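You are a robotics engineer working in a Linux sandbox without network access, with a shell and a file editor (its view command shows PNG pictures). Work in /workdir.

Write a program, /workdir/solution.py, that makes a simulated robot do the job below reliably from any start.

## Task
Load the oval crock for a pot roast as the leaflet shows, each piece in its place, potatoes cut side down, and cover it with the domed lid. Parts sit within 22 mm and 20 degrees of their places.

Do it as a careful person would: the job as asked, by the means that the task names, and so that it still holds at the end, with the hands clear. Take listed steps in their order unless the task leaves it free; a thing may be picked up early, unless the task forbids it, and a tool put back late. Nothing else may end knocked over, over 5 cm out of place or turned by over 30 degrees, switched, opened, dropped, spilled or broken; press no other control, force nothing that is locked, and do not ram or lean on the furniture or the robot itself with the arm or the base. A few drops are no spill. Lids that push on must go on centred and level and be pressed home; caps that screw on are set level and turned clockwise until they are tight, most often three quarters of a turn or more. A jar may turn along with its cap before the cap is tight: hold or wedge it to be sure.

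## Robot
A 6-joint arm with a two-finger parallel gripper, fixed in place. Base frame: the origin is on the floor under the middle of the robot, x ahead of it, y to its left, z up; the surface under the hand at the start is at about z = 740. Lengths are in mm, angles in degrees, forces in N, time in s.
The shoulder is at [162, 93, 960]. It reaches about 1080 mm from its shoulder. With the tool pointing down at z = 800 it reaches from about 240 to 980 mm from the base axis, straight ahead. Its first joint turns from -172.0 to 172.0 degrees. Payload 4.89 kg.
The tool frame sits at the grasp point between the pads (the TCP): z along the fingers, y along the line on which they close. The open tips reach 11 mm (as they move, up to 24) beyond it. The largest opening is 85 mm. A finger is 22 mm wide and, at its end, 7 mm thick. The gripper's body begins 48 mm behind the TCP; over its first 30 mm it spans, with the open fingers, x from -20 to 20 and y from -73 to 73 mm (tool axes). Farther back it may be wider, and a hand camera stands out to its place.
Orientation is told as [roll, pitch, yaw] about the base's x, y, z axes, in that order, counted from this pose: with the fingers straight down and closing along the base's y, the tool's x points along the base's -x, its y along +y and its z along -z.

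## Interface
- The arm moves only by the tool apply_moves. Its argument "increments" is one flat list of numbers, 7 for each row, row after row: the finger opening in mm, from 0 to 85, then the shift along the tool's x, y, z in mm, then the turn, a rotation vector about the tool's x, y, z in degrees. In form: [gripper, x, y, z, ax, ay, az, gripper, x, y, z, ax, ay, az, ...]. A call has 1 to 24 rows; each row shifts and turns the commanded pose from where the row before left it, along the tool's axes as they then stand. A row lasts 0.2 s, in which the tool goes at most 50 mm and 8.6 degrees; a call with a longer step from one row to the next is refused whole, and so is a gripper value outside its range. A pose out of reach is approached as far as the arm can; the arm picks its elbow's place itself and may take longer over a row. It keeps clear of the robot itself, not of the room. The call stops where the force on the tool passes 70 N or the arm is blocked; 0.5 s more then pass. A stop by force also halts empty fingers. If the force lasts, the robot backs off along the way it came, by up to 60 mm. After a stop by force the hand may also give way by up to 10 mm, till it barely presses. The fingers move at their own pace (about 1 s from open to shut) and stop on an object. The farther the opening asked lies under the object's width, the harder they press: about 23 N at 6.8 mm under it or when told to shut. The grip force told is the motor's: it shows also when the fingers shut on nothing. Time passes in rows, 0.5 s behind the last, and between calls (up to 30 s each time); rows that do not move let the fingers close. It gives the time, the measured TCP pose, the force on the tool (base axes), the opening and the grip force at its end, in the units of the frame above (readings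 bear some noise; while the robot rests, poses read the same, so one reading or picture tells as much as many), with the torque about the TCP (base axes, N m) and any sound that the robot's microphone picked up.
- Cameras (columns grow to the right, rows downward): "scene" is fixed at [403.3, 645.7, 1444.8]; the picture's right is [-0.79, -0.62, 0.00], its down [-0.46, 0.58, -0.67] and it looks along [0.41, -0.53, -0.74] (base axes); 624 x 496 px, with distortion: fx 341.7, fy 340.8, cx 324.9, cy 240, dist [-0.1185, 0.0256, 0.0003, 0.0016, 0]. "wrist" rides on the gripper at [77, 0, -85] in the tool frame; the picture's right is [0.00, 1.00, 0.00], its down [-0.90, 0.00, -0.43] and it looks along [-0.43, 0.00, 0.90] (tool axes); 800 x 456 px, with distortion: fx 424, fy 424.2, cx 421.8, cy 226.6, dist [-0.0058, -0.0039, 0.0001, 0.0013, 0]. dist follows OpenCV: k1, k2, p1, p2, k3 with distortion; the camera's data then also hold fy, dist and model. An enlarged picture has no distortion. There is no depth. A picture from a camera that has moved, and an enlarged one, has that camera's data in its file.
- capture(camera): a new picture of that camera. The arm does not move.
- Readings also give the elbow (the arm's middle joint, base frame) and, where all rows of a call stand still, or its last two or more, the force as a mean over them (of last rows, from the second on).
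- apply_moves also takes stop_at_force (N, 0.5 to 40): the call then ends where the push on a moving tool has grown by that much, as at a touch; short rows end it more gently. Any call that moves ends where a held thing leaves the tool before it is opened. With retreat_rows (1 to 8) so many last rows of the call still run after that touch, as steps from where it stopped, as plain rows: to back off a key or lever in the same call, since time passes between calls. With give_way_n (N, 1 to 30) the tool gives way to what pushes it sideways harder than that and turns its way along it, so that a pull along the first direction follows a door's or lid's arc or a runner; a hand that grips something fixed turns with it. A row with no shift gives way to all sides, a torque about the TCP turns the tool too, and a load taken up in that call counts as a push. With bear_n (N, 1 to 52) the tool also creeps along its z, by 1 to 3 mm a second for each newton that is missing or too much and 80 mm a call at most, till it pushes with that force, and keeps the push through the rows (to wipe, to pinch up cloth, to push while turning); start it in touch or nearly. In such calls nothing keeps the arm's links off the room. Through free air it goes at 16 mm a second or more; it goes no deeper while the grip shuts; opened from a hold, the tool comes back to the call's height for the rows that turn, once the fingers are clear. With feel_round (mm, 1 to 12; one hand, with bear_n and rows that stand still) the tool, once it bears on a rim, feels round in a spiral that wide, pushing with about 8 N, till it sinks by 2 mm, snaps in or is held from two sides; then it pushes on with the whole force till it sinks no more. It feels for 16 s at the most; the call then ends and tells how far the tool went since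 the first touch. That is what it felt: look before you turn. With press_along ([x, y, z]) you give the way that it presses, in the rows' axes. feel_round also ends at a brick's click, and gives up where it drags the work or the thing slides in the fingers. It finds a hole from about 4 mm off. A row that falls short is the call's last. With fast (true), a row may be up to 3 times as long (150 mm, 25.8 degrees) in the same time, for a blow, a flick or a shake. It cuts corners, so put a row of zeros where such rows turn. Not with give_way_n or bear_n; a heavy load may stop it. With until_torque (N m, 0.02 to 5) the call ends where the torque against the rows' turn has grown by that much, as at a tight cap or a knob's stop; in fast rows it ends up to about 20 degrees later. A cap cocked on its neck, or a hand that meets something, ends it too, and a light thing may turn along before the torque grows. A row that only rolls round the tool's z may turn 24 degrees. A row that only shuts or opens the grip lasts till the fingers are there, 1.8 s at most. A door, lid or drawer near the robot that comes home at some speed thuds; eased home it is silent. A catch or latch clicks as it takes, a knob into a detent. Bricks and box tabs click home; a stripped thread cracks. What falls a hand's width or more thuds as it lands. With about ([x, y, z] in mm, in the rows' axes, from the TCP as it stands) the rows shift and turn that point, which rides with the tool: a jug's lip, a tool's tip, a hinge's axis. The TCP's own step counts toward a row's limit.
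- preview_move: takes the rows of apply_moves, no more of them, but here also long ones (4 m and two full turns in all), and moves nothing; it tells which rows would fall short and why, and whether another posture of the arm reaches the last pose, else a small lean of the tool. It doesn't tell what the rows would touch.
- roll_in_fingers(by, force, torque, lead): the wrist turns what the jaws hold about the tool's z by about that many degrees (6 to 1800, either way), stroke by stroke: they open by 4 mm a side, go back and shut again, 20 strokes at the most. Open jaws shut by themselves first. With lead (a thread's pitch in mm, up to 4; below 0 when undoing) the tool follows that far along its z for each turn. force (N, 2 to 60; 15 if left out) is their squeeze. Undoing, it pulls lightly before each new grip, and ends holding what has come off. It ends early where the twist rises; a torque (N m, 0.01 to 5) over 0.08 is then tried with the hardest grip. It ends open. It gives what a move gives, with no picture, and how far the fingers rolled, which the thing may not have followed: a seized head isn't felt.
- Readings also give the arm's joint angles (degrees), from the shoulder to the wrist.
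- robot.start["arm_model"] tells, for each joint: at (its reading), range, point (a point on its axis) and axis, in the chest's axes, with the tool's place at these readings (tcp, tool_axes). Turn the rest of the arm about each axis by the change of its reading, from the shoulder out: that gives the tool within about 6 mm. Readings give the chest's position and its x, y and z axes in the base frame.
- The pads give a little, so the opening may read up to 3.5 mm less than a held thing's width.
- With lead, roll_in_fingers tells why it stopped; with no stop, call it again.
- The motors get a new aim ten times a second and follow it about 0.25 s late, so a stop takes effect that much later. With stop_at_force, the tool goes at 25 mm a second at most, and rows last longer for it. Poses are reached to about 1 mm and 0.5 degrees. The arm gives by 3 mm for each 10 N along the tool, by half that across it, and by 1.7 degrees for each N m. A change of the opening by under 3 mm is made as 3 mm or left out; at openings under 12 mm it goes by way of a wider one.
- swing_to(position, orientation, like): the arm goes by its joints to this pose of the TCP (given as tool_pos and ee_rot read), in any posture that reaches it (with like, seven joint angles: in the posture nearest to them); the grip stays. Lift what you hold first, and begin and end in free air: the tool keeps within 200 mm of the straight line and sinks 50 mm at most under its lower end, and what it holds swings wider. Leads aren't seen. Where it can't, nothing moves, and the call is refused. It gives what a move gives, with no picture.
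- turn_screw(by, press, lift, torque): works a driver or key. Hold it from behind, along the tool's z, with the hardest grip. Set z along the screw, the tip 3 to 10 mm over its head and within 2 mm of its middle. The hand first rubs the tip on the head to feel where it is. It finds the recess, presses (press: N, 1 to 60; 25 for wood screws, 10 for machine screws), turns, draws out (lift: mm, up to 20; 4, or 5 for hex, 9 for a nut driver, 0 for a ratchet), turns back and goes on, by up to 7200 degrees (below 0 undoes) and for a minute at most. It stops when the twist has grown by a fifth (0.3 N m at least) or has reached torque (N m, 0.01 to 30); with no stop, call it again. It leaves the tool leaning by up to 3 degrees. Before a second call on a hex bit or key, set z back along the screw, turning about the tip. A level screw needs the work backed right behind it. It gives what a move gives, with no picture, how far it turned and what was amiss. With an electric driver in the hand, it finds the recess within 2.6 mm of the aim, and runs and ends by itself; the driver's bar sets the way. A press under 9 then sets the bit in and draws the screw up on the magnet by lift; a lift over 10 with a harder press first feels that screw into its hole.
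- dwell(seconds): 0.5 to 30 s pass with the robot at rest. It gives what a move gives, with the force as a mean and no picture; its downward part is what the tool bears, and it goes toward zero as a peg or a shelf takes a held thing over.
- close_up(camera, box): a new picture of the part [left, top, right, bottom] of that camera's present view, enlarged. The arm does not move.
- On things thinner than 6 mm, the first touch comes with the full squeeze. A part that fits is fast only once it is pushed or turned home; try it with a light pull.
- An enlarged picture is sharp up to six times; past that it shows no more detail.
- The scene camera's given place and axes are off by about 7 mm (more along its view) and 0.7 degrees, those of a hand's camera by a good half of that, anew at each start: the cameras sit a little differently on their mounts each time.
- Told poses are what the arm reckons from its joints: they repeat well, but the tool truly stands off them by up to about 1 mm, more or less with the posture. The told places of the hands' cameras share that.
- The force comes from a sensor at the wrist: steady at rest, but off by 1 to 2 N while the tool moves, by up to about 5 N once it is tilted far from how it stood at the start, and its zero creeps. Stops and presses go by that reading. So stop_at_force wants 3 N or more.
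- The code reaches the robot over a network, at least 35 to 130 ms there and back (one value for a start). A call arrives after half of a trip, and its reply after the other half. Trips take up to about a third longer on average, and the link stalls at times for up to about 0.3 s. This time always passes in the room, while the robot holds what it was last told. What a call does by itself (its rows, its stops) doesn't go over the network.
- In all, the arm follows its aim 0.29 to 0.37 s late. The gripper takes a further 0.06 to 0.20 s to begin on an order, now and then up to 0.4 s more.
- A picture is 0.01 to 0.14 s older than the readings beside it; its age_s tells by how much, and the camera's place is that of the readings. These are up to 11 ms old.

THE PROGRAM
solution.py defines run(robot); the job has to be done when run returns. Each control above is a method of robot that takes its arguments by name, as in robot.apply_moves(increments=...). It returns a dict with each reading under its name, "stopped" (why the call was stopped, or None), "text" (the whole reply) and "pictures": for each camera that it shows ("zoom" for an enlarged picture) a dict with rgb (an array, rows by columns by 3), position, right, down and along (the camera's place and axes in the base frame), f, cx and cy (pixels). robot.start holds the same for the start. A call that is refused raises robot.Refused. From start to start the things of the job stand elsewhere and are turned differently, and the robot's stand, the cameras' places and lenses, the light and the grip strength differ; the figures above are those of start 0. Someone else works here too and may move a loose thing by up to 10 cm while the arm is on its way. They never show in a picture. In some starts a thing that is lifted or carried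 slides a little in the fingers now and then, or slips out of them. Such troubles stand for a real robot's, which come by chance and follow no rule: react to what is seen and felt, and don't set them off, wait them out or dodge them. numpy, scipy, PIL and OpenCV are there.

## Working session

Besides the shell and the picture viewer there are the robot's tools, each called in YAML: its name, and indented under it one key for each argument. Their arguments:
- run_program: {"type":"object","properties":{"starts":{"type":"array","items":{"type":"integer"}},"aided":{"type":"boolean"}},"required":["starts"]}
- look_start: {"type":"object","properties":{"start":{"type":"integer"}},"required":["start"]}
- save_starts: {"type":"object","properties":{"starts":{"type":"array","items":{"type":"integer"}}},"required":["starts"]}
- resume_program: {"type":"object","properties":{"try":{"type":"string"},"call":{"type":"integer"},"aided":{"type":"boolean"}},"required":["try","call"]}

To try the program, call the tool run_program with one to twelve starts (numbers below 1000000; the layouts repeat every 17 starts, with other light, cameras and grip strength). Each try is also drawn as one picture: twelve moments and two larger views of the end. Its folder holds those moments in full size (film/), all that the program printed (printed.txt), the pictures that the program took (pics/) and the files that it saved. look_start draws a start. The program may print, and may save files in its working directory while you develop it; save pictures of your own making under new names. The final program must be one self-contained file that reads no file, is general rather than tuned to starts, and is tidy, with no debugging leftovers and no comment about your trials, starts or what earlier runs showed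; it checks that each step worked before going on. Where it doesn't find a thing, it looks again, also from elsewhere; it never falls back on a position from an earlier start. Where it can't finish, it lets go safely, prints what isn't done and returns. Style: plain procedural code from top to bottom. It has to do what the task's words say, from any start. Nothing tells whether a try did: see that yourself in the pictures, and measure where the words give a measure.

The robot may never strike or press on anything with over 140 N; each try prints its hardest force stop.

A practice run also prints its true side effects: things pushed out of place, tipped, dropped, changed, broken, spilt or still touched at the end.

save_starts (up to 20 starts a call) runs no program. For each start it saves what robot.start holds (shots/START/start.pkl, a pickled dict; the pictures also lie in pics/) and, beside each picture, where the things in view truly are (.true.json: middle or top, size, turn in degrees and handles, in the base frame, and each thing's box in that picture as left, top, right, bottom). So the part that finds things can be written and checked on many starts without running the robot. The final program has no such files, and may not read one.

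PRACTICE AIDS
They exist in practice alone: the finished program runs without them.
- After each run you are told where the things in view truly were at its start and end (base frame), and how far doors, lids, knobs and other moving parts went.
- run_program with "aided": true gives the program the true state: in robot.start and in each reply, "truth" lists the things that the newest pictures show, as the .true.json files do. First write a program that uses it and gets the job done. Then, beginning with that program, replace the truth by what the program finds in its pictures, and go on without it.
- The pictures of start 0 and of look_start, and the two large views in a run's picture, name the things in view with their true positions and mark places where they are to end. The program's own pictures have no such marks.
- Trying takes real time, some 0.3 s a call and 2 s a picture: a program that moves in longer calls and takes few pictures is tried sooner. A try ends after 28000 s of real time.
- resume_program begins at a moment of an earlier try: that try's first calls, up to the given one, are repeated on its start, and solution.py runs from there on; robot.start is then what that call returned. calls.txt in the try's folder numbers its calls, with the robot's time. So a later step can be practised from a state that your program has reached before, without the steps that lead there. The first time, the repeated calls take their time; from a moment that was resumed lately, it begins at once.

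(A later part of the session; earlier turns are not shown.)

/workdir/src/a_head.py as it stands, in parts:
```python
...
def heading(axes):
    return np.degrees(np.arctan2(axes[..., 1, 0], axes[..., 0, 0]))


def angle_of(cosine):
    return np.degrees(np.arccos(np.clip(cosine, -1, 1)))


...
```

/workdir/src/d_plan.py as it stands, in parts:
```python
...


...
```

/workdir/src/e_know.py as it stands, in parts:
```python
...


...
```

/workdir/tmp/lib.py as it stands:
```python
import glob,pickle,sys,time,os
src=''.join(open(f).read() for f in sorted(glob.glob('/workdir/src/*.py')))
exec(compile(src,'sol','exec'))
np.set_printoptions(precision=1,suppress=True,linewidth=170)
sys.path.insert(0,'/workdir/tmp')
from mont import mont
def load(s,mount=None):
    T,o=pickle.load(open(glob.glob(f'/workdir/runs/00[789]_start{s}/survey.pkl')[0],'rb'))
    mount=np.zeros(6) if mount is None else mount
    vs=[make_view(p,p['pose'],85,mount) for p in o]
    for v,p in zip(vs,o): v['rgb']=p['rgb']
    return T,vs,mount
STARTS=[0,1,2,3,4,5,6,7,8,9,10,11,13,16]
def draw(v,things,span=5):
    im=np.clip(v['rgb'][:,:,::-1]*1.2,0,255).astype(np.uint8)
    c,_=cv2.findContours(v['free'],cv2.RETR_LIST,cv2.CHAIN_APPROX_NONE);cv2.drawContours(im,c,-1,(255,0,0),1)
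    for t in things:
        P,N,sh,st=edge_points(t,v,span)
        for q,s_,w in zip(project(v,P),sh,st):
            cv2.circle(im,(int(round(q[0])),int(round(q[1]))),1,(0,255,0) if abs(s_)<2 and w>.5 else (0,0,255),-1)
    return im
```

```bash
    x, y, z = HOLD_AXES.transpose(2, 0, 1)
    tips = tip_reach(widths - 2)
    local = -(tips - 8)[:, None] * z
    local[:, 2] = level - tips * z[:, 2] + 11 * np.abs(x[:, 2]) + (widths / 2 + 7) * np.abs(y[:, 2])
    positions, axes = piece["centre"] + local @ piece["axes"].T, piece["axes"] @ HOLD_AXES
    allowed &= reachable(positions, axes, 2) & reachable(positions + HOVER * UP, axes)

    needs = np.full((4, len(HOLDS)), 99.0)
    maps = [widened(heights, radius) for radius in (0, 2, 4, 8)]
    for width in set(widths[allowed]):
        group = allowed & (widths == width)
        hand = np.vstack([BODY, *finger_parts(min(width + spare, 85)), *finger_parts(width - 2)[:2]])
        points = (positions[group, None] + hand @ axes[group].transpose(0, 2, 1)).astype(np.float32)
        cells = cell_of(points)
        needs[:, group] = [(wide[cells[..., 0], cells[..., 1]] - points[..., 2]).max(1) for wide in maps]
    lifts = np.clip(needs[1] + 1, 0, slack if gripping else 0)
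    costs = (.04 * np.abs(HOLDS[:, 1]) + (.6 if gripping else .1) * np.abs(HOLDS[:, 0]) + .7 * lifts
             + np.array([8, 8, 4, 2]) @ np.clip((needs - lifts) / 4, 0, 1) + .003 * np.abs(posture(positions, axes)[4]))
    for pose in world["failed"]:
        near = np.linalg.norm(positions - pose[:3], axis=1) < 20
        costs += 8 * near * (angle_of(np.abs(axes[..., 1] @ tool_axes(pose[3:])[:, 1])) < 20)
    costs[needs[0] - lifts > 2] = np.inf
    return costs, positions + lifts[:, None] * UP, widths


def best_pair(kind, grips, releases, any_turn=False):
    """The cheapest pair of holds that sets the piece down level and turned right: (cost, grip, release)."""
    first, second = (np.argsort(costs)[:min(np.isfinite(costs).sum(), 2500)] for costs in (grips, releases))
    if not len(first) or not len(second):
        return np.inf, None, None
    lean = angle_of(HOLD_AXES[first, 2] @ HOLD_AXES[second, 2].T)
    costs = grips[first, None] + releases[second] + np.where(lean > GRIPS[kind][4], np.inf, .1 * lean + .01 * lean ** 2)
    if kind in PERIODS:
        period = 180 if any_turn else PERIODS[kind]
        twist = np.abs(wrap(HOLDS[first, 2, None] - HOLDS[second, 2], period))
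        costs += np.where(twist > (1 if kind in ("lid", "roast") else 8), np.inf, .6 * twist)
    i, j = np.unravel_index(costs.argmin(), costs.shape)
    return costs[i, j], first[i], second[j]


def roomiest(target, heights):
    """The target, shifted a little if its neighbours crowd it."""
    shifts = np.array([[x, y, 0] for x in range(-10, 11, 2) for y in range(-10, 11, 2) if x * x + y * y <= 100])
    points = points_of(target) + shifts[:, None]
    costs = .25 * np.linalg.norm(shifts, axis=1)
    for radius, weight in ((0, 6), (2, 3), (4, 1.5), (6, .8)):
        costs += weight * np.clip((height_at(widened(heights, radius), points) - points[..., 2]).max(1) / 3, 0, 1)
    return dict(target, centre=target["centre"] + shifts[costs.argmin()])


def free_spot(world, piece):
    """A flat, open spot within easy reach, where a piece can be set down and gripped anew."""
    heights = height_map(others(world, piece))
    flat = (widened(heights, 2) + widened(-heights, 2) < 1) & (heights < TABLE + 12) & (np.abs(heights - FLOOR) > 1)
    room = CELL * cv2.distanceTransform(np.uint8(flat & (world["outside"] < 0)), cv2.DIST_L2, 5)
    x, y = CORNER[:, None, None] + CELL * np.indices(CELLS)
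    score = (np.minimum(room, 60) - .2 * np.maximum(np.abs(np.hypot(x - SHOULDER[0], y) - 600) - 150, 0)
             - .02 * np.hypot(x - piece["centre"][0], y - piece["centre"][1]))
    best = np.unravel_index(score.argmax(), CELLS)
    return [x[best], y[best], heights[best] + half_height(piece["kind"])]


# ---------------------------------------------------------------- getting about

def carried(world):
    """The held thing as it now stands."""
    held, axes = world["held"], tool_axes(world["pose"][3:])
    return dict(held, centre=world["pose"][:3] + axes @ held["centre"], axes=axes @ held["axes"])


def take_in_hand(world, thing):
    axes = tool_axes(world["pose"][3:])
    world["held"] = dict(thing, centre=(thing["centre"] - world["pose"][:3]) @ axes, axes=axes.T @ thing["axes"])


def clear_levels(world, path, heights):
    """The least height of the TCP at each pose for the hand and its load to pass over the map."""
    bulk = [BODY, *finger_parts(world["gap"]), *finger_parts(world["opening"])]
    bulk = np.vstack(bulk + ([points_of(world["held"])] if world["held"] else []))
    points = path[:, None, :3] + bulk @ tool_axes(path[:, 3:]).transpose(0, 2, 1)
    return path[:, 2] + (height_at(heights, points) - points[..., 2]).max(1) + 18


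def route(world, goal):
    """A path from over the hand to over the goal that arches over all that stands between."""
    heights = widened(obstacles(world), 16)
    share = np.linspace(0, 1, 60)
    routes = []
    for bow in (0, 70, 150, 250):
        line = np.linspace(world["pose"], goal, len(share))
        line[:, :2] -= bow * np.sin(np.pi * share)[:, None] * unit(line[:, :2] - SHOULDER[:2])
        path = within_reach(line)
        for _ in range(3):
            levels = np.maximum(path[:, 2], clear_levels(world, path, heights))
            line[:, 2] = np.minimum(np.maximum.accumulate(levels), np.maximum.accumulate(levels[::-1])[::-1])
            line[:, 2] = ndimage.uniform_filter1d(ndimage.maximum_filter1d(line[:, 2], 7), 7, mode="nearest")
            path = within_reach(line)
        routes.append((path[:, 2].max() + .3 * bow, bow, path))
    return min(routes)[2]


def travel(world, goal, stay_high=False):
    """Go up, over and down to the goal, or only to over it. Gives whether the hand got there."""
    path = route(world, goal)
    step = 30 if world["held"] else 45
    legs = [np.linspace(world["pose"], path[0], 8), path] + ([] if stay_high else [np.linspace(path[-1], goal, 8)])
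    poses = [paced(np.vstack([leg[:1], within_reach(leg[1:])]), step) for leg in legs]
    stopped = follow(world, np.vstack([np.vstack([leg, leg[-1:]]) for leg in poses]))
    return not stopped and np.linalg.norm(world["pose"][:3] - poses[-1][-1, :3]) < 12


GAZES = np.array([[roll, pitch, yaw] for roll in range(-20, 21, 10) for pitch in range(-55, 56, 5)
                  for yaw in range(0, 360, 10)], float)


def gaze_pose(world, point, distance, sight=-UP, across=None):
    """A pose from which the camera sees the point between and before the fingers.

    It looks as nearly along `sight` as the arm allows, with the picture's width along `across`.
    """
    axes = tool_axes(GAZES)
    rays = axes @ unit(np.array([-.32, 0, .95]))
    positions = point - distance * rays - axes @ CAMERA
    roll = posture(positions, axes)[4]
    roll_now = posture(world["pose"][:3], tool_axes(world["pose"][3:]))[4]
    costs = angle_of(rays @ unit(sight)) + .2 * np.abs(GAZES[:, 0]) + .03 * np.abs(roll - roll_now) + .03 * np.abs(roll)
    if across is not None:
        costs += .15 * angle_of(np.abs(axes[..., 1] @ across))
    costs += 1e3 * ~reachable(positions, axes, 15)
    best = np.argsort(costs)[:300]
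    poses = np.c_[positions, GAZES][best]
    blocked = clear_levels(world, poses, widened(obstacles(world), 30)) > poses[:, 2]
    return unwrapped(poses[(costs[best] + 200 * blocked).argmin()])


def snap(world):
    picture = world["robot"].capture(camera="wrist")["pictures"]["wrist"]
    return make_view(picture, world["pose"], world["gap"], world["mount"])


def look_at(world, point, distance, sight=-UP, across=None):
    if not world["held"]:
        world["opening"] = 85.0
    travel(world, gaze_pose(world, point, distance, sight, across))
    return snap(world)
E
cat > src/e_know.py <<'E'


# ---------------------------------------------------------------- keeping track of things

GOOD = .6  # the least quality of a fit that counts as seen


def all_of(world, kind):
    return [thing for thing in world["things"] if thing["kind"] == kind]


def forget(world, thing):
    world["things"] = others(world, thing)


def in_crock(world, point):
    crock = world["crock"]
    u, v, _ = (point - crock["centre"]) @ crock["axes"]
    return np.hypot(u / 165, v / 138) < 1


def on_table(world, u, v):
    """A point of the table, u to the left of the crock's first place and v behind it."""
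    return world["origin"] + u * np.cross(UP, world["away"]) + v * world["away"]


def ground_for(world, kind):
    """The height map of what a thing of this kind may lie on."""
    bases = ["board", "tray", "crock"] + {"roast": ["onion"], "lid": []}.get(kind, ["roast"])
    return height_map([thing for thing in world["things"] if thing["kind"] in bases])


def settle(piece, views, ground):
    """Fit a piece as lying flat on what is under it, or freely where it cannot lie flat."""
    kind = piece["kind"]
    for spans in ((12, 9, 6, 4), (5, 4, 3, 3)):
        level = levels_under(piece, ground, .3).max()
        piece = fit(set_on(new_thing(kind, piece["centre"], heading(piece["axes"])), level), views, FLAT, spans)
    if kind in COLOURS:
        uneven = np.ptp(levels_under(piece, ground, 1)) > 3
        leaning = fit(piece, views, FREE, (8, 6, 4, 3, 3))
        if leaning["quality"] > piece["quality"] + (-.05 if uneven else .15):
            piece = leaning
        piece["quality"] *= coloured_right(piece)
    return piece


def discover(world, views, centre, reach, kinds):
    """Add the small pieces of these kinds that the views show round the centre."""
    ground = ground_for(world, "potato")
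    found = []
    for level in sorted({TABLE + 20} | {points_of(roast)[:, 2].max() + 8 for roast in all_of(world, "roast")}):
        grid = grid_round(centre, reach, 2.0, level)
        channels, seen = top_view(views, grid)
        for kind in kinds:
            for spot in spots(kind, grid, channels, seen):
                if level == TABLE + 20 or height_at(ground, spot) > level - 40:
                    yaws = range(0, PERIODS.get(kind, 1), 45 if PERIODS.get(kind) == 180 else 30)
                    tries = [fit(new_thing(kind, spot - 6 * UP, yaw), views, FLAT) for yaw in yaws]
                    found.append(settle(max(tries, key=lambda piece: piece["quality"]), views, ground))
    for piece in sorted(found, key=lambda piece: -piece["quality"]):
        gaps = [np.linalg.norm(piece["centre"] - known["centre"]) for known in world["things"] if known["kind"] in COLOURS]
        if piece["quality"] > .72 and min(gaps, default=99) > 22:
            world["things"].append(piece)


def discover_large(world, kind, views, centre, reach):
    """Add the roast or the lid, if the views show it round the centre."""
    ground = ground_for(world, kind)
    levels = (TABLE + 5, FLOOR + 16) if kind == "roast" else (TABLE, TABLE + 68)
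    found = [find_large(kind, views, np.r_[centre[:2], level + half_height(kind)], reach, range(0, 180, 10), 4.0)
             for level in levels]
    best = max((settle_large(world, thing, views, ground) for thing in found), key=lambda thing: thing["quality"])
    if best["quality"] > GOOD:
        world["things"].append(best)


def settle_large(world, thing, views, ground):
    if thing["kind"] == "roast":
        return settle(thing, views, ground)
    level = SEAT if in_crock(world, thing["centre"]) else TABLE
    return fit(set_on(new_thing("lid", thing["centre"], heading(thing["axes"])), level), views, FLAT)


def confirm(world, thing, views):
    """Fit a known thing anew, or forget it if it is not there. Gives whether it is."""
    ground = ground_for(world, thing["kind"])
    seen = settle(thing, views, ground) if thing["kind"] in COLOURS else settle_large(world, thing, views, ground)
    if seen["quality"] > GOOD:
        thing.update(seen)
    else:
        forget(world, thing)
    return seen["quality"] > GOOD


def missing(world):
    return [kind for kind, places in STEPS.items() if len(all_of(world, kind)) < len(places)]


def seek(world, views, centre, reach):
    """Seek in the views whatever is missing."""
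    for kind in {"roast", "lid"}.intersection(missing(world)):
        discover_large(world, kind, views, centre, reach)
    kinds = [kind for kind in missing(world) if kind in COLOURS]
    if kinds:
        discover(world, views, centre, reach, kinds)
    mark_work_area(world)


def find_crock(world):
    """Look over the table from high up until the crock shows. Gives it, or None."""
    views = []
    for bearings, pitch in (((-35, 0, 35), -5), ((70, 18, -18, -70), -15)):
        for bearing in bearings:
            travel(world, unwrapped([*(SHOULDER + turn(bearing * UP) @ (440, 0, 240)), 0, pitch, bearing]))
            views.append(snap(world))
        crock = find_large("crock", views, [650, 0, TABLE + 36], 650, range(0, 180, 10))
        if crock["quality"] > .3:
            close = look_at(world, crock["centre"], 480)
            crock = fit(crock, [close], FLAT, (16, 12, 9, 6, 4, 4))
            if crock["quality"] > GOOD:
                return fit(crock, views + [close], FLAT), views + [close]
    return None, views


# Where to look from the crock, as (to the left, behind, the picture's turn).
FOOD_LOOKS = ((-240, -210, 0), (-240, 0, -60), (-240, 190, 0), (-480, 190, 60), (-480, 0, 0), (-480, -210, 60))
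MORE_LOOKS = ((-620, -100, 90), (-620, 150, 90), (-360, 280, 0), (-360, -100, 90), (0, -260, 0), (0, 190, 90),
              (260, 150, 0), (260, -200, 0), (520, 0, 0))


def look_over(world, looks, distance):
    return [look_at(world, on_table(world, u, v), distance, across=turn(twist * UP) @ world["away"])
            for u, v, twist in looks]


def survey(world):
    """Find the crock, all that stands round it and how the camera sits. Gives whether the crock was found."""
    crock, views = find_crock(world)
    if crock is None:
        return False
    world["crock"], world["things"] = crock, [crock]
    world["origin"] = np.r_[crock["centre"][:2], TABLE + 10]
    world["away"] = crock["axes"][:, 1] * np.sign(crock["axes"][:, 1] @ crock["centre"])
    views += look_over(world, ((400, -80, 0), (0, 60, 0), (0, -120, 70)), 500) + look_over(world, FOOD_LOOKS, 380)

    left = np.degrees(np.arctan2(world["away"][0], -world["away"][1]))
    for kind, u, v, level, yaw in (("board", -400, -70, 5, 90), ("tray", 0, -250, 5, 0), ("leaflet", 0, 230, 0, 180)):
        centre = np.r_[on_table(world, u, v)[:2], TABLE + level]
        thing = find_large(kind, views, centre, 160, left + yaw + np.arange(-24, 25, 4))
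        if thing["quality"] > .4:
            world["things"].append(thing)
    crock.update(fit(crock, views, FLAT))
    discover(world, views[-7:], on_table(world, -380, -30), 480, COLOURS)
    calibrate([thing for thing in world["things"] if len(thing["views"]) > 1 and thing["kind"] != "leaflet"], world["mount"])

    world["things"] = [thing for thing in world["things"] if thing["kind"] not in COLOURS]
    for thing in world["things"]:
        thing.update(fit(thing, views, FLAT))
    discover_large(world, "roast", views[-9:], on_table(world, 0, -250), 200)
    discover_large(world, "lid", views[-10:], on_table(world, 400, -80), 200)
    discover(world, views[-7:], on_table(world, -380, -30), 480, COLOURS)
    mark_work_area(world)
    return True


def inspect_crock(world, sight=-UP):
    """Look into the crock, and bring it and what it holds up to date. Gives whether it was seen."""
    crock = world["crock"]
    for distance in (400, 520):
        views = [look_at(world, np.r_[crock["centre"][:2], FLOOR + 20], distance, sight, crock["axes"][:, 0])]
        seen = fit(crock, views, FLAT)
        if seen["quality"] < .75:
            again = find_large("crock", views, crock["centre"], 160, heading(crock["axes"]) + np.arange(-40, 41, 8))
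            seen = max(seen, again, key=lambda thing: thing["quality"])
        if seen["quality"] > GOOD:
            break
    else:
        return False
    contents = [thing for thing in world["things"] if thing["kind"] in STEPS and in_crock(world, thing["centre"])]
    change = seen["axes"] @ crock["axes"].T
    for thing in contents:
        thing.update(centre=seen["centre"] + change @ (thing["centre"] - crock["centre"]), axes=change @ thing["axes"])
    crock.update(seen)
    if not world["held"]:
        for thing in sorted(contents, key=lambda thing: list(STEPS).index(thing["kind"])):
            if not covered(world, thing):
                confirm(world, thing, views)
        seek(world, views, crock["centre"], 220)
    return True


def covered(world, thing):
    """Whether the roast or the lid lies over a thing in the crock."""
    covers = ["lid"] * (thing["kind"] != "lid") + ["roast"] * (thing["kind"] == "onion")
    return any(in_crock(world, cover["centre"]) for kind in covers for cover in all_of(world, kind))


def inspect_spot(world, point):
    """Look at a spot from two sides, and bring what lies round it up to date."""
    if in_crock(world, point):
        inspect_crock(world)
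        return
    point = np.r_[point[:2], TABLE + 15]
    views = [look_at(world, point, 430, tip * world["away"] - UP, turn(twist * UP) @ world["away"])
             for tip, twist in ((0, 90), (.3, 0))]
    for thing in all_of(world, "tray") + all_of(world, "board"):
        if np.linalg.norm(thing["centre"] - point) < 150 and fit(thing, views, FLAT)["quality"] < GOOD:
            again = find_large(thing["kind"], views, thing["centre"], 130, heading(thing["axes"]) + np.arange(-40, 41, 5))
            thing.update(again if again["quality"] > GOOD else {})
    for thing in list(world["things"]):
        if thing["kind"] in STEPS and np.linalg.norm(thing["centre"] - point) < 130 and not in_crock(world, thing["centre"]):
            confirm(world, thing, views)
    seek(world, views, point, 300)


def search(world, kind):
    """Look all over for a missing thing, from the crock outward. Gives whether it turned up."""
    count = len(all_of(world, kind))
    for tip in (0, .3, -.3):
        inspect_crock(world, tip * world["away"] - UP)
        if len(all_of(world, kind)) > count:
            return True
    looks = FOOD_LOOKS + MORE_LOOKS
    for look in looks[::-1] if kind in ("roast", "lid") else looks:
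        seek(world, look_over(world, [look], 400 if kind in COLOURS else 520), on_table(world, *look[:2]), 330)
        if len(all_of(world, kind)) > count:
            return True
    return False
E
cat > src/f_job.py <<'E'


# ---------------------------------------------------------------- the job

def places_of(world, kind):
    """The kind's places as they now lie, each as a thing standing there."""
    crock = world["crock"]
    roasts = [roast for roast in all_of(world, "roast") if in_crock(world, roast["centre"])]
    base = roasts[0] if kind in ON_ROAST and roasts else crock
    yaw = heading(base["axes"])
    level = {"roast": FLOOR + 16, "lid": SEAT}.get(kind, FLOOR)
    places = [new_thing(kind, base["centre"] + turn(yaw * UP) @ (u, v, 0), yaw + twist) for u, v, twist in STEPS[kind]]
    if base is not crock:
        return [set_on(place, levels_under(place, height_map([base]), .5).max()) for place in places]
    return [set_on(place, level) for place in places]


def sits_at(piece, place):
    kind = piece["kind"]
    room, angle = (7, 7) if kind == "lid" else (15, 14)
    twist = wrap(heading(piece["axes"]) - heading(place["axes"]), PERIODS[kind]) if kind in PERIODS else 0
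    return (np.linalg.norm(piece["centre"] - place["centre"]) < room and abs(twist) < angle
            and angle_of(piece["axes"][2, 2]) < 20)


def work_left(world, kind):
    """The kind's empty places, and its pieces that are in none."""
    pieces, places = all_of(world, kind), places_of(world, kind)
    return ([place for place in places if not any(sits_at(piece, place) for piece in pieces)],
            [piece for piece in pieces if not any(sits_at(piece, place) for place in places)])


def plan_move(world, piece, places):
    """Choose a grip and a target: one of the places, or a free spot for a change of grip.

    Gives a dict of what was chosen, or None if the piece cannot be gripped.
    """
    kind, heights = piece["kind"], obstacles(world, piece)
    if kind in COLOURS and kind not in ON_ROAST:
        places = [roomiest(place, heights) for place in places]
    targets = [(place, rate_holds(world, place, heights, RELEASE, False), 0) for place in places]
    if kind in COLOURS and not piece.get("staged"):
        spot = free_spot(world, piece)
        for yaw in range(0, PERIODS.get(kind, 1), 45):
            target = new_thing(kind, spot, yaw)
            targets.append((target, rate_holds(world, target, heights, RELEASE, False), 14))
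    plans = []
    for spare, extra in ((16, 0), (8, 4)):
        costs, positions, widths = rate_holds(world, piece, heights, spare, True)
        for target, (release_costs, _, _), detour in targets:
            cost, grip, release = best_pair(kind, costs, release_costs)
            if np.isfinite(cost):
                plans.append({"cost": cost + extra + detour, "grip": grip, "release": release, "target": target,
                              "pose": pose_of(positions[grip], piece["axes"] @ HOLD_AXES[grip]),
                              "width": widths[grip], "spare": spare, "staging": detour > 0})
    return min(plans, key=lambda plan: plan["cost"], default=None)


def aim(world, piece):
    """From just over a piece, fit it again. Gives how far it has shifted and turned, or None if it is gone."""
    view = snap(world)
    if piece["kind"] == "lid":
        knob = new_thing("knob", piece["centre"] + 35.5 * UP)
        seen = fit(knob, [view], FLAT)
        seen = dict(piece, centre=piece["centre"] + seen["centre"] - knob["centre"], quality=seen["quality"])
    elif angle_of(piece["axes"][2, 2]) < 1:
        seen = fit(piece, [view], FLAT)
    else:
        seen = fit(piece, [view], FLAT)
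        if np.linalg.norm(seen["centre"] - piece["centre"]) < 5:
            seen = fit(seen, [view] + piece["views"], FREE, (5, 4, 3, 3))
    if seen["quality"] < GOOD - .1 or np.linalg.norm(seen["centre"] - piece["centre"]) > 12:
        return None
    shift, twist = seen["centre"] - piece["centre"], wrap(heading(seen["axes"]) - heading(piece["axes"]))
    piece.update(seen)
    return shift, twist * (piece["kind"] in PERIODS)


def holding(world, width):
    return abs(world["gap"] - width + 2) < 7


def pick(world, piece, plan):
    """Grip the piece as planned and lift it. Gives whether it is in the hand."""
    pose, approach = plan["pose"], HOVER * unit(piece["axes"][:, 2] + UP)
    world["opening"] = min(plan["width"] + plan["spare"], 85.0)
    if not travel(world, within_reach(raised(pose, approach)[None])[0]):
        world["failed"].append(pose)
        return False
    change = aim(world, piece)
    if change is None:
        return False
    pose = pose + np.r_[change[0], 0, 0, change[1]]
    go_straight(world, raised(pose, .7 * approach), 15)
    steps = np.vstack([paced(np.array([world["pose"], raised(pose, 5 * UP)]), 5), raised(pose, 2.5 * UP), pose])
    if follow(world, steps, stop_at_force=5) and world["pose"][2] < pose[2] + 4:
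        go_straight(world, raised(world["pose"], 1.5 * UP), 5)
    if world["pose"][2] < pose[2] + 5.5:
        set_fingers(world, plan["width"] - SQUEEZE)
        if holding(world, plan["width"]):
            forget(world, piece)
            take_in_hand(world, piece)
            plan["origin"] = piece
            if not go_straight(world, raised(world["pose"], 25 * UP), 8) and holding(world, plan["width"]):
                return True
            world["held"] = None
        set_fingers(world, plan["width"] + plan["spare"])
    world["failed"].append(pose)
    go_straight(world, raised(world["pose"], approach), 15)
    return False


def release_pose(world, target, hold):
    """The pose at which the held thing stands on the target, with the hand in that hold of it."""
    held, axes = world["held"], target["axes"] @ HOLD_AXES[hold]
    piece = set_on(dict(held, centre=target["centre"], axes=axes @ held["axes"]), points_of(target)[:, 2].min())
    return pose_of(piece["centre"] - axes @ held["centre"], axes)


def set_down(world, pose, width):
    """Lower the held thing until it rests at the pose, let go and rise. Gives whether it went so."""
    start = world["pose"]
    go_straight(world, np.r_[pose[:2], start[2], pose[3:]], 15)
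    steps = np.vstack([paced(within_reach(np.linspace(world["pose"], raised(pose, 7 * UP), 8)), 5),
                       paced(np.array([raised(pose, 7 * UP), raised(pose, -10 * UP)]), 1.3)])
    follow(world, steps, stop_at_force=4)
    rests = holding(world, width) and world["pose"][2] < pose[2] + 7
    if rests:
        piece = carried(world)
        world["things"].append(new_thing(piece["kind"], piece["centre"], heading(piece["axes"])))
        world["held"] = None
        set_fingers(world, width + RELEASE)
    go_straight(world, np.r_[world["pose"][:2], start[2], world["pose"][3:]], 15)
    return rests


def put(world, plan):
    """Carry the held thing to the plan's target and set it down. Gives whether it went so."""
    pose = release_pose(world, plan["target"], plan["release"])
    if not travel(world, raised(pose, 30 * UP), stay_high=True) or not holding(world, plan["width"]):
        return False
    view = snap(world)
    if not set_down(world, pose, plan["width"]):
        world["failed"].append(pose)
        return False
    world["things"][-1]["staged"] = plan["staging"]
    return True


def move(world, piece, plan):
    """One attempt to bring a piece to the plan's target, and a look at what came of it."""
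    origin = piece["centre"].copy()
    if not pick(world, piece, plan):
        inspect_spot(world, origin)
        return
    if put(world, plan):
        inspect_spot(world, plan["target"]["centre"])
        return
    if holding(world, plan["width"]):
        travel(world, raised(plan["pose"], 30 * UP), stay_high=True)
        set_down(world, plan["pose"], plan["width"])
    last = world["pose"][:3]
    world["held"] = None
    inspect_spot(world, last)
    inspect_crock(world)


def load(world):
    """Fill the places in the leaflet's order. Gives the kinds that are not done."""
    attempts = dict.fromkeys(STEPS, 0)
    while True:
        undone = [kind for kind in STEPS if work_left(world, kind)[0]]
        if not undone or attempts[undone[0]] > 6 + 3 * len(STEPS[undone[0]]):
            return undone
        kind = undone[0]
        attempts[kind] += 1
        places, pieces = work_left(world, kind)
        pieces.sort(key=lambda piece: (not piece.get("staged"), not in_crock(world, piece["centre"]),
                                       -np.linalg.norm(piece["centre"] - SHOULDER)))
        for piece in pieces:
            plan = plan_move(world, piece, places)
            if plan:
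                move(world, piece, plan)
                break
        else:
            if pieces:
                inspect_spot(world, pieces[0]["centre"])
            elif not search(world, kind):
                return undone


def run(robot):
    world = {"robot": robot, "opening": 85.0, "held": None, "mount": np.zeros(6), "things": [], "failed": [],
             "outside": np.zeros(CELLS, np.float32)}
    note(world, robot.start)
    undone = load(world) if survey(world) else list(STEPS)
    print("Not done: " + ", ".join(undone) if undone else "The crock is loaded and covered.")
E
python3 - <<'E'
s=open('/workdir/src/a_head.py').read()
s=s.replace('''UP = np.array([0.0, 0.0, 1.0])
''','''SEAT = TABLE + 68                      # where the lid rests on it
UP = np.array([0.0, 0.0, 1.0])
''',1)
open('/workdir/src/a_head.py','w').write(s)
s=open('/workdir/src/d_plan.py').read()
s=s.replace('''HOVER = 45.0
''','''HOVER = 45.0    # how far over its grip the hand takes a last look
SQUEEZE = 14.0  # how far under a thing's width the fingers are told to go
RELEASE = 6.0   # how far over it they open to let go
''',1).replace(", any_turn=False","").replace('''        period = 180 if any_turn else PERIODS[kind]
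''','').replace("HOLDS[second, 2], period))","HOLDS[second, 2], PERIODS[kind]))")
open('/workdir/src/d_plan.py','w').write(s)
E
cat > tmp/t6.py <<'E'
# offline: plan the whole sequence on the fitted layouts
exec(open('/workdir/tmp/lib.py').read())
F=pickle.load(open('tmp/fits.pkl','rb'))
for s in ([int(a) for a in sys.argv[1:]] or STARTS):
    t0=time.time()
    mount,th=F[s]
    w={'things':[dict(t,views=[]) for t in th],'failed':[],'held':None}
    w['crock']=all_of(w,'crock')[0];mark_work_area(w)
    for t in w['things']:
        if t['kind'] in COLOURS:
            g=ground_for(w,t['kind']);L=levels_under(t,g,.95)
            if np.ptp(L)<3: t.update(set_on(new_thing(t['kind'],t['centre'],heading(t['axes'])),L.max()))
    out=[]
    for kind in STEPS:
        for k in range(12):
            places,pieces=work_left(w,kind)
            if not places:break
            pieces.sort(key=lambda p:(not p.get('staged'),-np.linalg.norm(p['centre']-SHOULDER)))
            p=pieces[0];pl=plan_move(w,p,places)
            forget(w,p)
            if pl is None: out.append('%s:NONE%s'%(kind,p['centre']));w['things'].append(places[0]);continue
            g,r=HOLDS[pl['grip']],HOLDS[pl['release']]
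            out.append('%s%s %.0f(%d,%d>%d,%d)'%(kind[:2],'*'*pl['staging'],pl['cost'],g[0],g[1],r[0],r[1]))
            w['things'].append(dict(pl['target'],staged=pl['staging']))
    print(s,' '.join(out),'%.0fs'%(time.time()-t0))
E
python3 tmp/t6.py
```

```text
0 on 1(0,-10>0,-10) on 0(0,0>0,0) on 0(0,0>0,0) ro 0(0,0>0,0) po 0(0,0>0,0) po 0(0,0>0,0) po 0(0,0>0,0) po 0(0,0>0,0) po 0(0,0>0,0) po 0(0,0>0,0) ca 8(0,-15>-15,-15) ca 9(0,20>-15,20) ca 10(0,20>8,20) ca 10(0,-20>-8,-20) ce 4(0,10>0,10) ce 2(0,-10>0,-10) he 0(0,0>0,0) bu 0(0,0>0,0) bu 0(0,0>0,0) li 1(0,-15>0,-15) 19s
1 on 3(0,5>0,5) on 3(0,-10>0,-10) on 0(0,0>0,0) ro 0(0,0>0,0) po 0(0,0>0,0) po 0(0,0>0,0) po 0(0,0>0,0) po 0(0,0>0,0) po 0(0,-5>0,-5) po 1(0,-10>0,-10) ca 7(0,25>8,25) ca 7(0,-15>0,-15) ca 9(0,20>15,20) ca 9(0,-15>8,-15) ce 1(0,-5>0,-5) ce 7(0,-20>0,-10) he 0(0,0>0,0) bu 0(0,0>0,0) bu 0(0,0>0,0) li 3(0,-40>0,-40) 17s
2 on 4(0,0>0,0) on 0(0,0>0,0) on 0(0,0>0,0) ro 0(0,0>0,0) po 0(0,0>0,0) po 0(0,0>0,0) po 0(0,0>0,0) po 0(0,0>0,0) po 0(0,0>0,0) po 0(0,0>0,0) ca 8(0,-25>-8,-25) ca 8(0,20>-8,20) ca 9(0,-25>8,-25) ca 9(0,25>8,25) ce 1(0,-5>0,-5) ce 1(0,5>0,5) he 3(0,-25>0,-25) bu 0(0,0>0,0) bu 0(0,0>0,0) li 2(0,-25>0,-25) 20s
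3 on 0(0,5>0,5) on 0(0,0>0,0) on 0(0,0>0,0) ro 0(0,0>0,0) po 1(0,5>0,5) po 0(0,0>0,0) po 0(0,0>0,0) po 0(0,0>0,0) po 1(0,-10>0,-10) po 2(0,-10>0,-10) ca 9(0,15>-8,15) ca 9(0,-20>8,-20) ca 9(0,-25>-8,-25) ca 11(0,10>15,10) ce 6(0,-25>0,-10) ce 1(0,5>0,5) he 0(0,0>0,0) bu 0(0,0>0,0) bu 0(0,0>0,0) li 2(0,-25>0,-25) 17s
4 on 1(0,-10>0,-10) on 0(0,0>0,0) on 0(0,0>0,0) ro 0(0,0>0,0) po 0(0,0>0,0) po 0(0,0>0,0) po 0(0,0>0,0) po 0(0,0>0,0) po 1(0,-5>0,-5) po 0(0,0>0,0) ca 7(0,-15>-8,-15) ca 8(0,-20>-8,-20) ca 8(0,15>-8,15) ca 9(0,25>-8,25) ce 3(0,-5>0,-5) ce 1(0,5>0,5) he 0(0,0>0,0) bu 0(0,0>0,0) bu 0(0,0>0,0) li 1(0,-10>0,-10) 20s
5 on 0(0,0>0,0) on 0(0,0>0,0) on 0(0,0>0,0) ro 2(0,20>0,20) po 0(0,0>0,0) po 0(0,0>0,0) po 0(0,0>0,0) po 0(0,0>0,0) po 0(0,0>0,0) po 0(0,0>0,0) ca 7(0,-15>-8,-15) ca 7(0,25>8,25) ca 8(0,-25>-8,-25) ca 8(0,25>-8,25) ce 1(0,5>0,5) ce 1(0,-10>0,-10) he 3(0,30>0,30) bu 0(0,0>0,0) bu 0(0,0>0,0) li 0(0,0>0,0) 24s
6 on 2(0,20>0,20) on 0(0,0>0,0) on 0(0,0>0,0) ro 0(0,0>0,0) po 0(0,0>0,0) po 0(0,0>0,0) po 0(0,0>0,0) po 0(0,0>0,0) po 0(0,0>0,0) po 0(0,0>0,0) ca 7(0,-15>8,-15) ca 8(0,25>8,25) ca 8(0,15>8,15) ca 8(0,20>8,20) ce 1(0,5>0,5) ce 2(0,-5>0,-5) he 0(0,0>0,0) bu 0(0,0>0,0) bu 0(0,0>0,0) li 1(0,-15>0,-15) 23s
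7 on 9(8,-35>8,-35) on 0(0,0>0,0) on 0(0,0>0,0) ro 0(0,0>0,0) po 0(0,0>0,0) po 0(0,0>0,0) po 0(0,0>0,0) po 1(0,-5>0,-5) po 1(0,-10>0,-10) po 3(0,-15>0,-15) ca 7(0,-25>8,-25) ca 9(0,-25>-8,-25) ca 9(0,15>8,15) ca 9(0,25>8,25) celery:NONE[1115.4  -65.2  747. ] ce 1(0,-5>0,-5) he 0(0,0>0,0) bu 0(0,0>0,0) bu 0(0,0>0,0) li 3(0,-30>0,-30) 17s
8 on 0(0,0>0,0) on 0(0,0>0,0) on 0(0,0>0,0) ro 0(0,0>0,0) po 0(0,0>0,0) po 0(0,0>0,0) po 0(0,0>0,0) po 1(0,10>0,10) po 0(0,0>0,0) po 0(0,0>0,0) ca 7(0,-15>8,-15) ca 7(0,15>8,15) ca 8(0,-15>-8,-15) ca 9(0,20>-8,20) ce 1(0,-5>0,-5) ce 7(8,10>8,10) he 0(0,0>0,0) bu 0(0,0>0,0) bu 0(0,0>0,0) li 0(0,0>0,0) 24s
9 on 0(0,0>0,0) on 0(0,0>0,0) on 0(0,0>0,0) ro 0(0,0>0,0) po 0(0,0>0,0) po 0(0,0>0,0) po 0(0,0>0,0) po 0(0,0>0,0) po 0(0,0>0,0) po 0(0,0>0,0) ca 8(0,-25>8,-25) ca 8(0,-25>-8,-25) ca 8(0,25>8,25) ca 9(0,20>15,20) ce 1(0,-5>0,-5) ce 1(0,5>0,5) he 0(0,0>0,0) bu 0(0,0>0,0) bu 0(0,0>0,0) li 1(0,-15>0,-15) 23s
10 on 3(0,-30>0,-30) on 0(0,0>0,0) on 0(0,0>0,0) ro 0(0,0>0,0) po 0(0,0>0,0) po 0(0,0>0,0) po 0(0,0>0,0) po 0(0,0>0,0) po 1(0,-5>0,-5) po 1(0,-10>0,-10) ca 8(0,-15>8,-15) ca 8(0,20>-8,20) ca 9(0,20>-8,20) ca 9(0,-15>8,-15) ce 1(0,-5>0,-5) ce 1(0,5>0,5) he 0(0,0>0,0) bu 0(0,0>0,0) bu 0(0,0>0,0) li 3(0,-35>0,-35) 18s
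11 on 0(0,-5>0,-5) on 0(0,0>0,0) on 0(0,0>0,0) ro 0(0,0>0,0) po 0(0,0>0,0) po 0(0,0>0,0) po 0(0,0>0,0) po 0(0,0>0,0) po 0(0,-5>0,-5) po 2(0,-10>0,-10) ca 7(0,-15>-8,-15) ca 8(0,25>8,25) ca 9(0,15>15,15) ca 10(0,25>15,25) ce 1(0,-5>0,-5) ce 1(0,10>0,10) he 2(0,-25>0,-25) bu 0(0,0>0,0) bu 1(0,5>0,5) li 3(0,-30>0,-30) 22s
13 on 0(0,0>0,0) on 0(0,0>0,0) on 0(0,0>0,0) ro 0(0,0>0,0) po 0(0,-5>0,-5) po 0(0,0>0,0) po 0(0,0>0,0) po 0(0,0>0,0) po 0(0,0>0,0) po 1(0,-10>0,-10) ca 7(0,-25>8,-25) ca 7(0,20>8,20) ca 9(0,20>-15,20) ca 9(0,20>8,20) ce 1(0,-5>0,-5) ce 1(0,-5>0,-5) he 0(0,0>0,0) bu 0(0,0>0,0) bu 0(0,0>0,0) li 3(0,-40>0,-40) 20s
16 on 0(0,0>0,0) on 0(0,0>0,0) on 0(0,0>0,0) ro 0(0,0>0,0) po 0(0,0>0,0) po 0(0,0>0,0) po 0(0,0>0,0) po 0(0,0>0,0) po 0(0,-5>0,-5) po 1(0,-10>0,-10) ca 8(0,20>0,20) ca 8(0,15>-15,15) ca 9(0,20>-8,20) ca 9(0,-20>8,-20) ce 1(0,5>0,5) ce 2(0,5>0,5) he 0(0,0>0,0) bu 0(0,0>0,0) bu 0(0,0>0,0) li 4(0,-50>0,-50) 19s
```

```bash
cd /workdir && cat > tmp/debug.py <<'E'


# ================================================================ DEV ONLY
import pickle, time, traceback
np.set_printoptions(precision=1, suppress=True, linewidth=170)
LOG = []; DBG = {"n": 0, "pic": 0, "truth": [], "t": 0, "shots": []}
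def log(*a):
    line = "[%d %.0f] " % (DBG["n"], DBG["t"]) + " ".join(str(x) for x in a)
    with open("log.txt", "a") as f: f.write(line + "\n")
def brief(t):
    return "%s%s y%.0f t%.0f q%.2f" % (t["kind"], t["centre"], heading(t["axes"]), angle_of(t["axes"][2, 2]), t["quality"])
def true_near(t):
    L = [x for x in DBG["truth"] if t["kind"][:4] in x["name"]]
    if not L: return ""
    x = min(L, key=lambda x: np.linalg.norm(x["centre"] - t["centre"]))
    return "err%s ty%s tt%s sz%s" % (t["centre"] - x["centre"], x["yaw"], x["tilt"], x["size"] if t["kind"] in ("celery", "herbs", "butter") else "")
class Spy:
    def __init__(s, r): s.r = r; s.start = r.start; s.Refused = r.Refused
    def __getattr__(s, name):
        def call(**k):
            reply = getattr(s.r, name)(**k); DBG["n"] += 1; DBG["t"] = reply.get("time", DBG["t"])
            if name == "capture":
                DBG["pic"] += 1; DBG["truth"] = reply.get("truth", [])
            if reply.get("stopped"): log("   stop:", reply["stopped"][:70], np.array(reply["tool_pos"]), "F", np.array(reply["wrist_force"]))
            if "sound" in reply.get("text", "") or "heard" in reply.get("text", ""): log("   text:", [l for l in reply["text"].split("\n") if "sound" in l or "heard" in l])
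            DBG["last"] = reply
            return reply
        return call
def hook(name, after=None, before=None):
    f = globals()[name]
    def g(*a, **k):
        if before: before(*a, **k)
        r = f(*a, **k)
        if after: after(r, *a, **k)
        return r
    globals()[name] = g
def strip(t): return {k: v for k, v in t.items() if k != "views"}
def _snap(r, w):
    DBG["shots"].append(dict(pic=DBG["pic"], call=DBG["n"], pose=w["pose"].copy(), gap=w["gap"], mount=w["mount"].copy(), truth=DBG["truth"],
                             things=[strip(t) for t in w["things"]], held=w["held"] and strip(carried(w))))
hook("snap", _snap)
hook("survey", lambda r, w: log("survey", r, "mount", w["mount"], "missing", missing(w), "\n   " + "\n   ".join(brief(t) for t in w["things"])))
hook("move", before=lambda w, p, pl: log("MOVE", brief(p), "->", pl["target"]["centre"], "cost %.1f" % pl["cost"], HOLDS[pl["grip"]], HOLDS[pl["release"]], "staging" * pl["staging"]))
hook("aim", lambda r, w, p: log("  aim pic", DBG["pic"], r and (r[0], round(float(r[1]))), "q%.2f" % p["quality"], true_near(p)))
hook("set_fingers", lambda r, w, o: log("  fingers %.0f -> %.1f" % (o, w["gap"]), w["pose"], "F", np.array(DBG["last"]["wrist_force"])))
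hook("pick", lambda r, w, *a: log("  pick", r, "gap %.1f" % w["gap"], "F", np.array(DBG["last"]["wrist_force"])))
hook("set_down", before=lambda w, pose, *a: log("  set_down pic", DBG["pic"], pose, w["held"] and true_near(carried(w))))
hook("put", lambda r, w, *a: r or log("  PUT FAILED gap %.1f" % w["gap"]))
hook("travel", lambda r, w, goal, **k: r or log("  TRAVEL FAILED", w["pose"], goal))
hook("confirm", lambda r, w, t, v: r or log("  LOST", brief(t), true_near(t)))
hook("search", before=lambda w, k: log("SEARCH", k))
def _found(w, *a): DBG["known"] = [id(t) for t in w["things"]]
hook("seek", lambda r, w, *a: [log("  FOUND", brief(t), true_near(t)) for t in w["things"] if id(t) not in DBG["known"]], _found)
def _inspected(r, w, *a):
    t = w["things"][-1]
    log("  inspected pic", DBG["pic"], brief(t), true_near(t), "crock q%.2f" % w["crock"]["quality"], true_near(w["crock"])[:22])
    DBG["world"] = w
hook("inspect_crock", _inspected)
_run = run
def run(robot):
    t0 = time.process_time()
    try: _run(Spy(robot))
    except Exception: log(traceback.format_exc()); print(traceback.format_exc()[-600:])
    pickle.dump(DBG["shots"], open("shots.pkl", "wb"))
    text = open("log.txt").read()
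    print("t=%.0f cpu=%.0f calls=%d" % (DBG["t"], time.process_time() - t0, DBG["n"]), {k: text.count(k) for k in ("MOVE", "staging", "pick False", "PUT FAILED", "TRAVEL FAILED", "LOST", "SEARCH") if k in text})
E
cat > tmp/build.py <<'E'
import glob,sys
s=''.join(open(f).read() for f in sorted(glob.glob('/workdir/src/*.py')))
if len(sys.argv)<2 or sys.argv[1]!='final': s+=open('/workdir/tmp/debug.py').read()
if len(sys.argv)>2: s+=open(sys.argv[2]).read()
compile(s,'s','exec');open('/workdir/solution.py','w').write(s);print(len(s.split('\n')),'lines')
E
python3 tmp/build.py
```

```text
1264 lines
```

run_program:
  starts: [0]
  aided: true

```text
start 0: the program ran to its end; ended at 133 s after 58 calls; force stops 0; side effects: gw pot is still touched; picture: runs/009_start0/film.png
truly, at the start (base frame, mm): oval crock middle [777.0, 312.0, 776.0], turned -93.0 degrees; tied roast middle [534.0, 322.0, 779.0], turned -85.0 degrees; domed lid middle [711.0, 714.0, 783.0], turned -84.0 degrees; onion slice middle [859.0, -8.0, 758.0], turned -100.0 degrees; onion slice middle [695.0, 18.0, 758.0], turned -95.0 degrees; onion slice middle [1015.0, -30.0, 748.0], turned -99.0 degrees; potato half middle [629.0, -278.0, 751.0], turned -153.0 degrees; potato half middle [509.0, 130.0, 751.0], turned 77.0 degrees; potato half middle [769.0, -80.0, 761.0], turned 97.0 degrees; potato half middle [535.0, -252.0, 761.0], turned -146.0 degrees; potato half middle [692.0, -207.0, 761.0], turned 17.0 degrees; potato half middle [626.0, -68.0, 761.0], turned -89.0 degrees; carrot slice middle [468.0, -107.0, 750.0], turned 24.0 degrees; carrot slice middle [488.0, -188.0, 750.0], turned -67.0 degrees; carrot slice middle [866.0, -213.0, 760.0], turned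 173.0 degrees; carrot slice middle [700.0, -64.0, 760.0], turned -91.0 degrees
truly, at the end (base frame, mm): oval crock middle [777.0, 312.0, 776.0], turned -93.0 degrees; tied roast middle [534.0, 322.0, 779.0], turned -85.0 degrees; domed lid middle [711.0, 714.0, 783.0], turned -84.0 degrees; onion slice middle [773.0, 249.0, 754.0], turned -80.0 degrees; onion slice middle [695.0, 18.0, 758.0], turned -95.0 degrees; onion slice middle [783.0, 373.0, 754.0], turned -72.0 degrees; potato half middle [629.0, -278.0, 751.0], turned -153.0 degrees; potato half middle [509.0, 130.0, 751.0], turned 77.0 degrees; potato half middle [769.0, -80.0, 761.0], turned 97.0 degrees; potato half middle [535.0, -252.0, 761.0], turned -146.0 degrees; potato half middle [692.0, -207.0, 761.0], turned 17.0 degrees; potato half middle [626.0, -68.0, 761.0], turned -89.0 degrees; carrot slice middle [468.0, -107.0, 750.0], turned 24.0 degrees; carrot slice middle [488.0, -188.0, 750.0], turned -67.0 degrees; carrot slice middle [866.0, -213.0, 760.0], turned 173.0 degrees; carrot slice middle [700.0, -64.0, 760.0], turned -91.0 degrees
~~~~^^^^^^^^^^^^^^^^^^^^
  File "solution.py", line 1230, in g
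    r = f(*a, **k)
  File "solution.py", line 1153, in move
    if not pick(world, piece, plan):
           ~~~~^^^^^^^^^^^^^^^^^^^^
  File "solution.py", line 1231, in g
    if after: after(r, *a, **k)
              ~~~~~^^^^^^^^^^^^
  File "solution.py", line 1243, in <lambda>
    hook("pick", lambda r, w, *a: log("  pick", r, "gap %.1f" % w["gap"], "F", np.array(DBG["last"]["wrist_force"])))
                                                                                        ~~~~~~~~~~~^^^^^^^^^^^^^^^
KeyError: 'wrist_force'

t=133 cpu=22 calls=58 {'MOVE': 3}
```

```bash
cd /workdir && cut -c1-200 runs/009_start0/log.txt | head -70; tail -12 runs/009_start0/calls.txt | cut -c1-200
```

```text
[27 54] survey True mount [-0.7  1.6 -4.7  0.2  0.6  0.4] missing ['roast'] 
   crock[777.2 311.7 776. ] y87 t0 q0.90
   board[ 704.7 -102.8  745. ] y180 t0 q0.96
   tray[533.9 321.5 745. ] y92 t0 q0.95
   leaflet[1004.5  269.1  740. ] y-96 t0 q0.65
   lid[710.5 714.6 783.5] y6 t0 q1.00
   potato[ 691.7 -207.2  761.5] y-4 t0 q1.00
   potato[768.5 -80.  761.5] y-13 t0 q1.00
   potato[625.6 -67.9 761.5] y-0 t0 q1.00
   potato[ 534.8 -252.3  761.6] y-6 t1 q1.00
   potato[507.9 130.3 751.5] y0 t0 q1.00
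   carrot[ 865.8 -213.   760. ] y-2 t0 q1.00
   carrot[699.8 -64.2 760. ] y6 t0 q1.00
   carrot[ 487.8 -188.2  750. ] y0 t0 q1.00
   carrot[ 467.  -107.8  750. ] y2 t0 q1.00
   celery[ 756.2 -294.9  747. ] y140 t0 q1.00
   celery[934.5 -49.4 747. ] y46 t0 q1.00
   butter[ 699.8 -140.1  756.5] y8 t0 q1.00
   butter[ 602.6 -129.1  756.5] y38 t0 q1.00
   potato[ 628.2 -278.   751.5] y2 t0 q0.99
   onion[858.3  -8.  758. ] y-0 t0 q0.99
   onion[694.5  18.1 758. ] y-8 t0 q0.99
   herbs[ 957.5 -174.5  747.5] y73 t0 q0.95
   onion[1014.5  -30.1  748. ] y0 t0 q0.88
   onion[ 534.1 -509.1  748. ] y-0 t0 q0.72
[27 54] MOVE onion[1014.5  -30.1  748. ] y0 t0 q0.88 -> [780.8 372.6 754. ] cost 0.8 [  0.  -10.  352.5] [  0.  -10.  292.5] 
[29 75]   aim pic 14 (array([-1.,  0.,  0.]), 0) q0.62 err[-1.5 -0.1  0. ] ty-99.0 tt0 sz
[32 80]   fingers 41 -> 52.1 [1011.1  -29.9  763.5    0.   -10.    -7.1] F [0.  0.5 2.5]
[33 82]   pick True gap 52.1 F [ 0.   0.3 -0.3]
[35 87]   set_down pic 15 [778.6 371.7 769.5  -0.  -10.   19.1] err[-1.3 -0.5 -0.2] ty-73.0 tt0 sz
[37 91]    stop: stopped in row 14: the force on the tool changed by as much as was ask [779.2 372.  769.7] F [0.1 0.2 0.9]
[38 92]   fingers 61 -> 61.6 [779.2 372.  769.7  -0.2  -9.8  19.4] F [0.  0.2 0.6]
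[41 97]   inspected pic 16 onion[782.5 372.9 754. ] y28 t0 q1.00 err[-0.5 -0.1 -0. ] ty-72.0 tt0 sz crock q0.97 err[ 0.2 -0.4  0. ] ty
[41 97] MOVE onion[858.3  -8.  758. ] y-0 t0 q0.99 -> [773.7 250.7 754. ] cost 0.0 [  0.    0.  352.5] [  0.   0. 285.] 
[43 102]   aim pic 17 (array([ 1.9, -0.4,  0. ]), 0) q0.87 err[ 1.2 -0.5 -0. ] ty-100.0 tt0 sz
[46 108]   fingers 41 -> 52.1 [860.   -8.7 773.   -0.2  -0.2  -8. ] F [ 0.  -0.4  2.8]
[47 109]   pick True gap 52.1 F [-0.1 -0.3 -0.7]
[49 112]   set_down pic 18 [773.6 250.3 769.1   0.    0.   11.7] err[ 1.7  0.2 -0. ] ty-80.0 tt1 sz
[51 118]    stop: stopped in row 21: the force on the tool changed by as much as was ask [773.8 249.  769. ] F [-0.3 -0.1  1.2]
[52 120]   fingers 61 -> 61.6 [773.9 249.  769.   -0.4   0.2  11.7] F [ 0.3 -0.2  0.6]
[55 124]   inspected pic 19 onion[772.2 248.4 754. ] y11 t0 q1.00 err[-0.8 -0.6  0. ] ty-80.0 tt0 sz crock q0.97 err[ 0.2 -0.4  0. ] ty
[55 124] MOVE onion[ 534.1 -509.1  748. ] y-0 t0 q0.72 -> [777.2 309.6 754. ] cost 0.1 [  0.   0. 300.] [  0.    0.  322.5] 
[58 133]   aim pic 20 None q0.72 err[-160.9 -527.1  -10. ] ty-95.0 tt0 sz
[58 133] Traceback (most recent call last):
  File "solution.py", line 1259, in run
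    try: _run(Spy(robot))
         ~~~~^^^^^^^^^^^^
  File "solution.py", line 1196, in run
    undone = load(world) if survey(world) else list(STEPS)
             ~~~~^^^^^^^
  File "solution.py", line 1183, in load
    move(world, piece, plan)
    ~~~~^^^^^^^^^^^^^^^^^^^^
  File "solution.py", line 1230, in g
    r = f(*a, **k)
  File "solution.py", line 1153, in move
    if not pick(world, piece, plan):
           ~~~~^^^^^^^^^^^^^^^^^^^^
  File "solution.py", line 1231, in g
    if after: after(r, *a, **k)
              ~~~~~^^^^^^^^^^^^
  File "solution.py", line 1243, in <lambda>
    hook("pick", lambda r, w, *a: log("  pick", r, "gap %.1f" % w["gap"], "F", np.array(DBG["last"]["wrist_force"])))
                                                                                        ~~~~~~~~~~~^^^^^^^^^^^^^^^
KeyError: 'wrist_force'

47 109.1 s apply_moves
48 112.5 s apply_moves
49 112.6 s capture
50 113.5 s apply_moves
51 118.2 s apply_moves
52 119.8 s apply_moves
53 121.5 s apply_moves
54 124.4 s apply_moves
55 124.5 s capture
56 131.8 s apply_moves
57 132.7 s apply_moves
58 132.8 s capture
```

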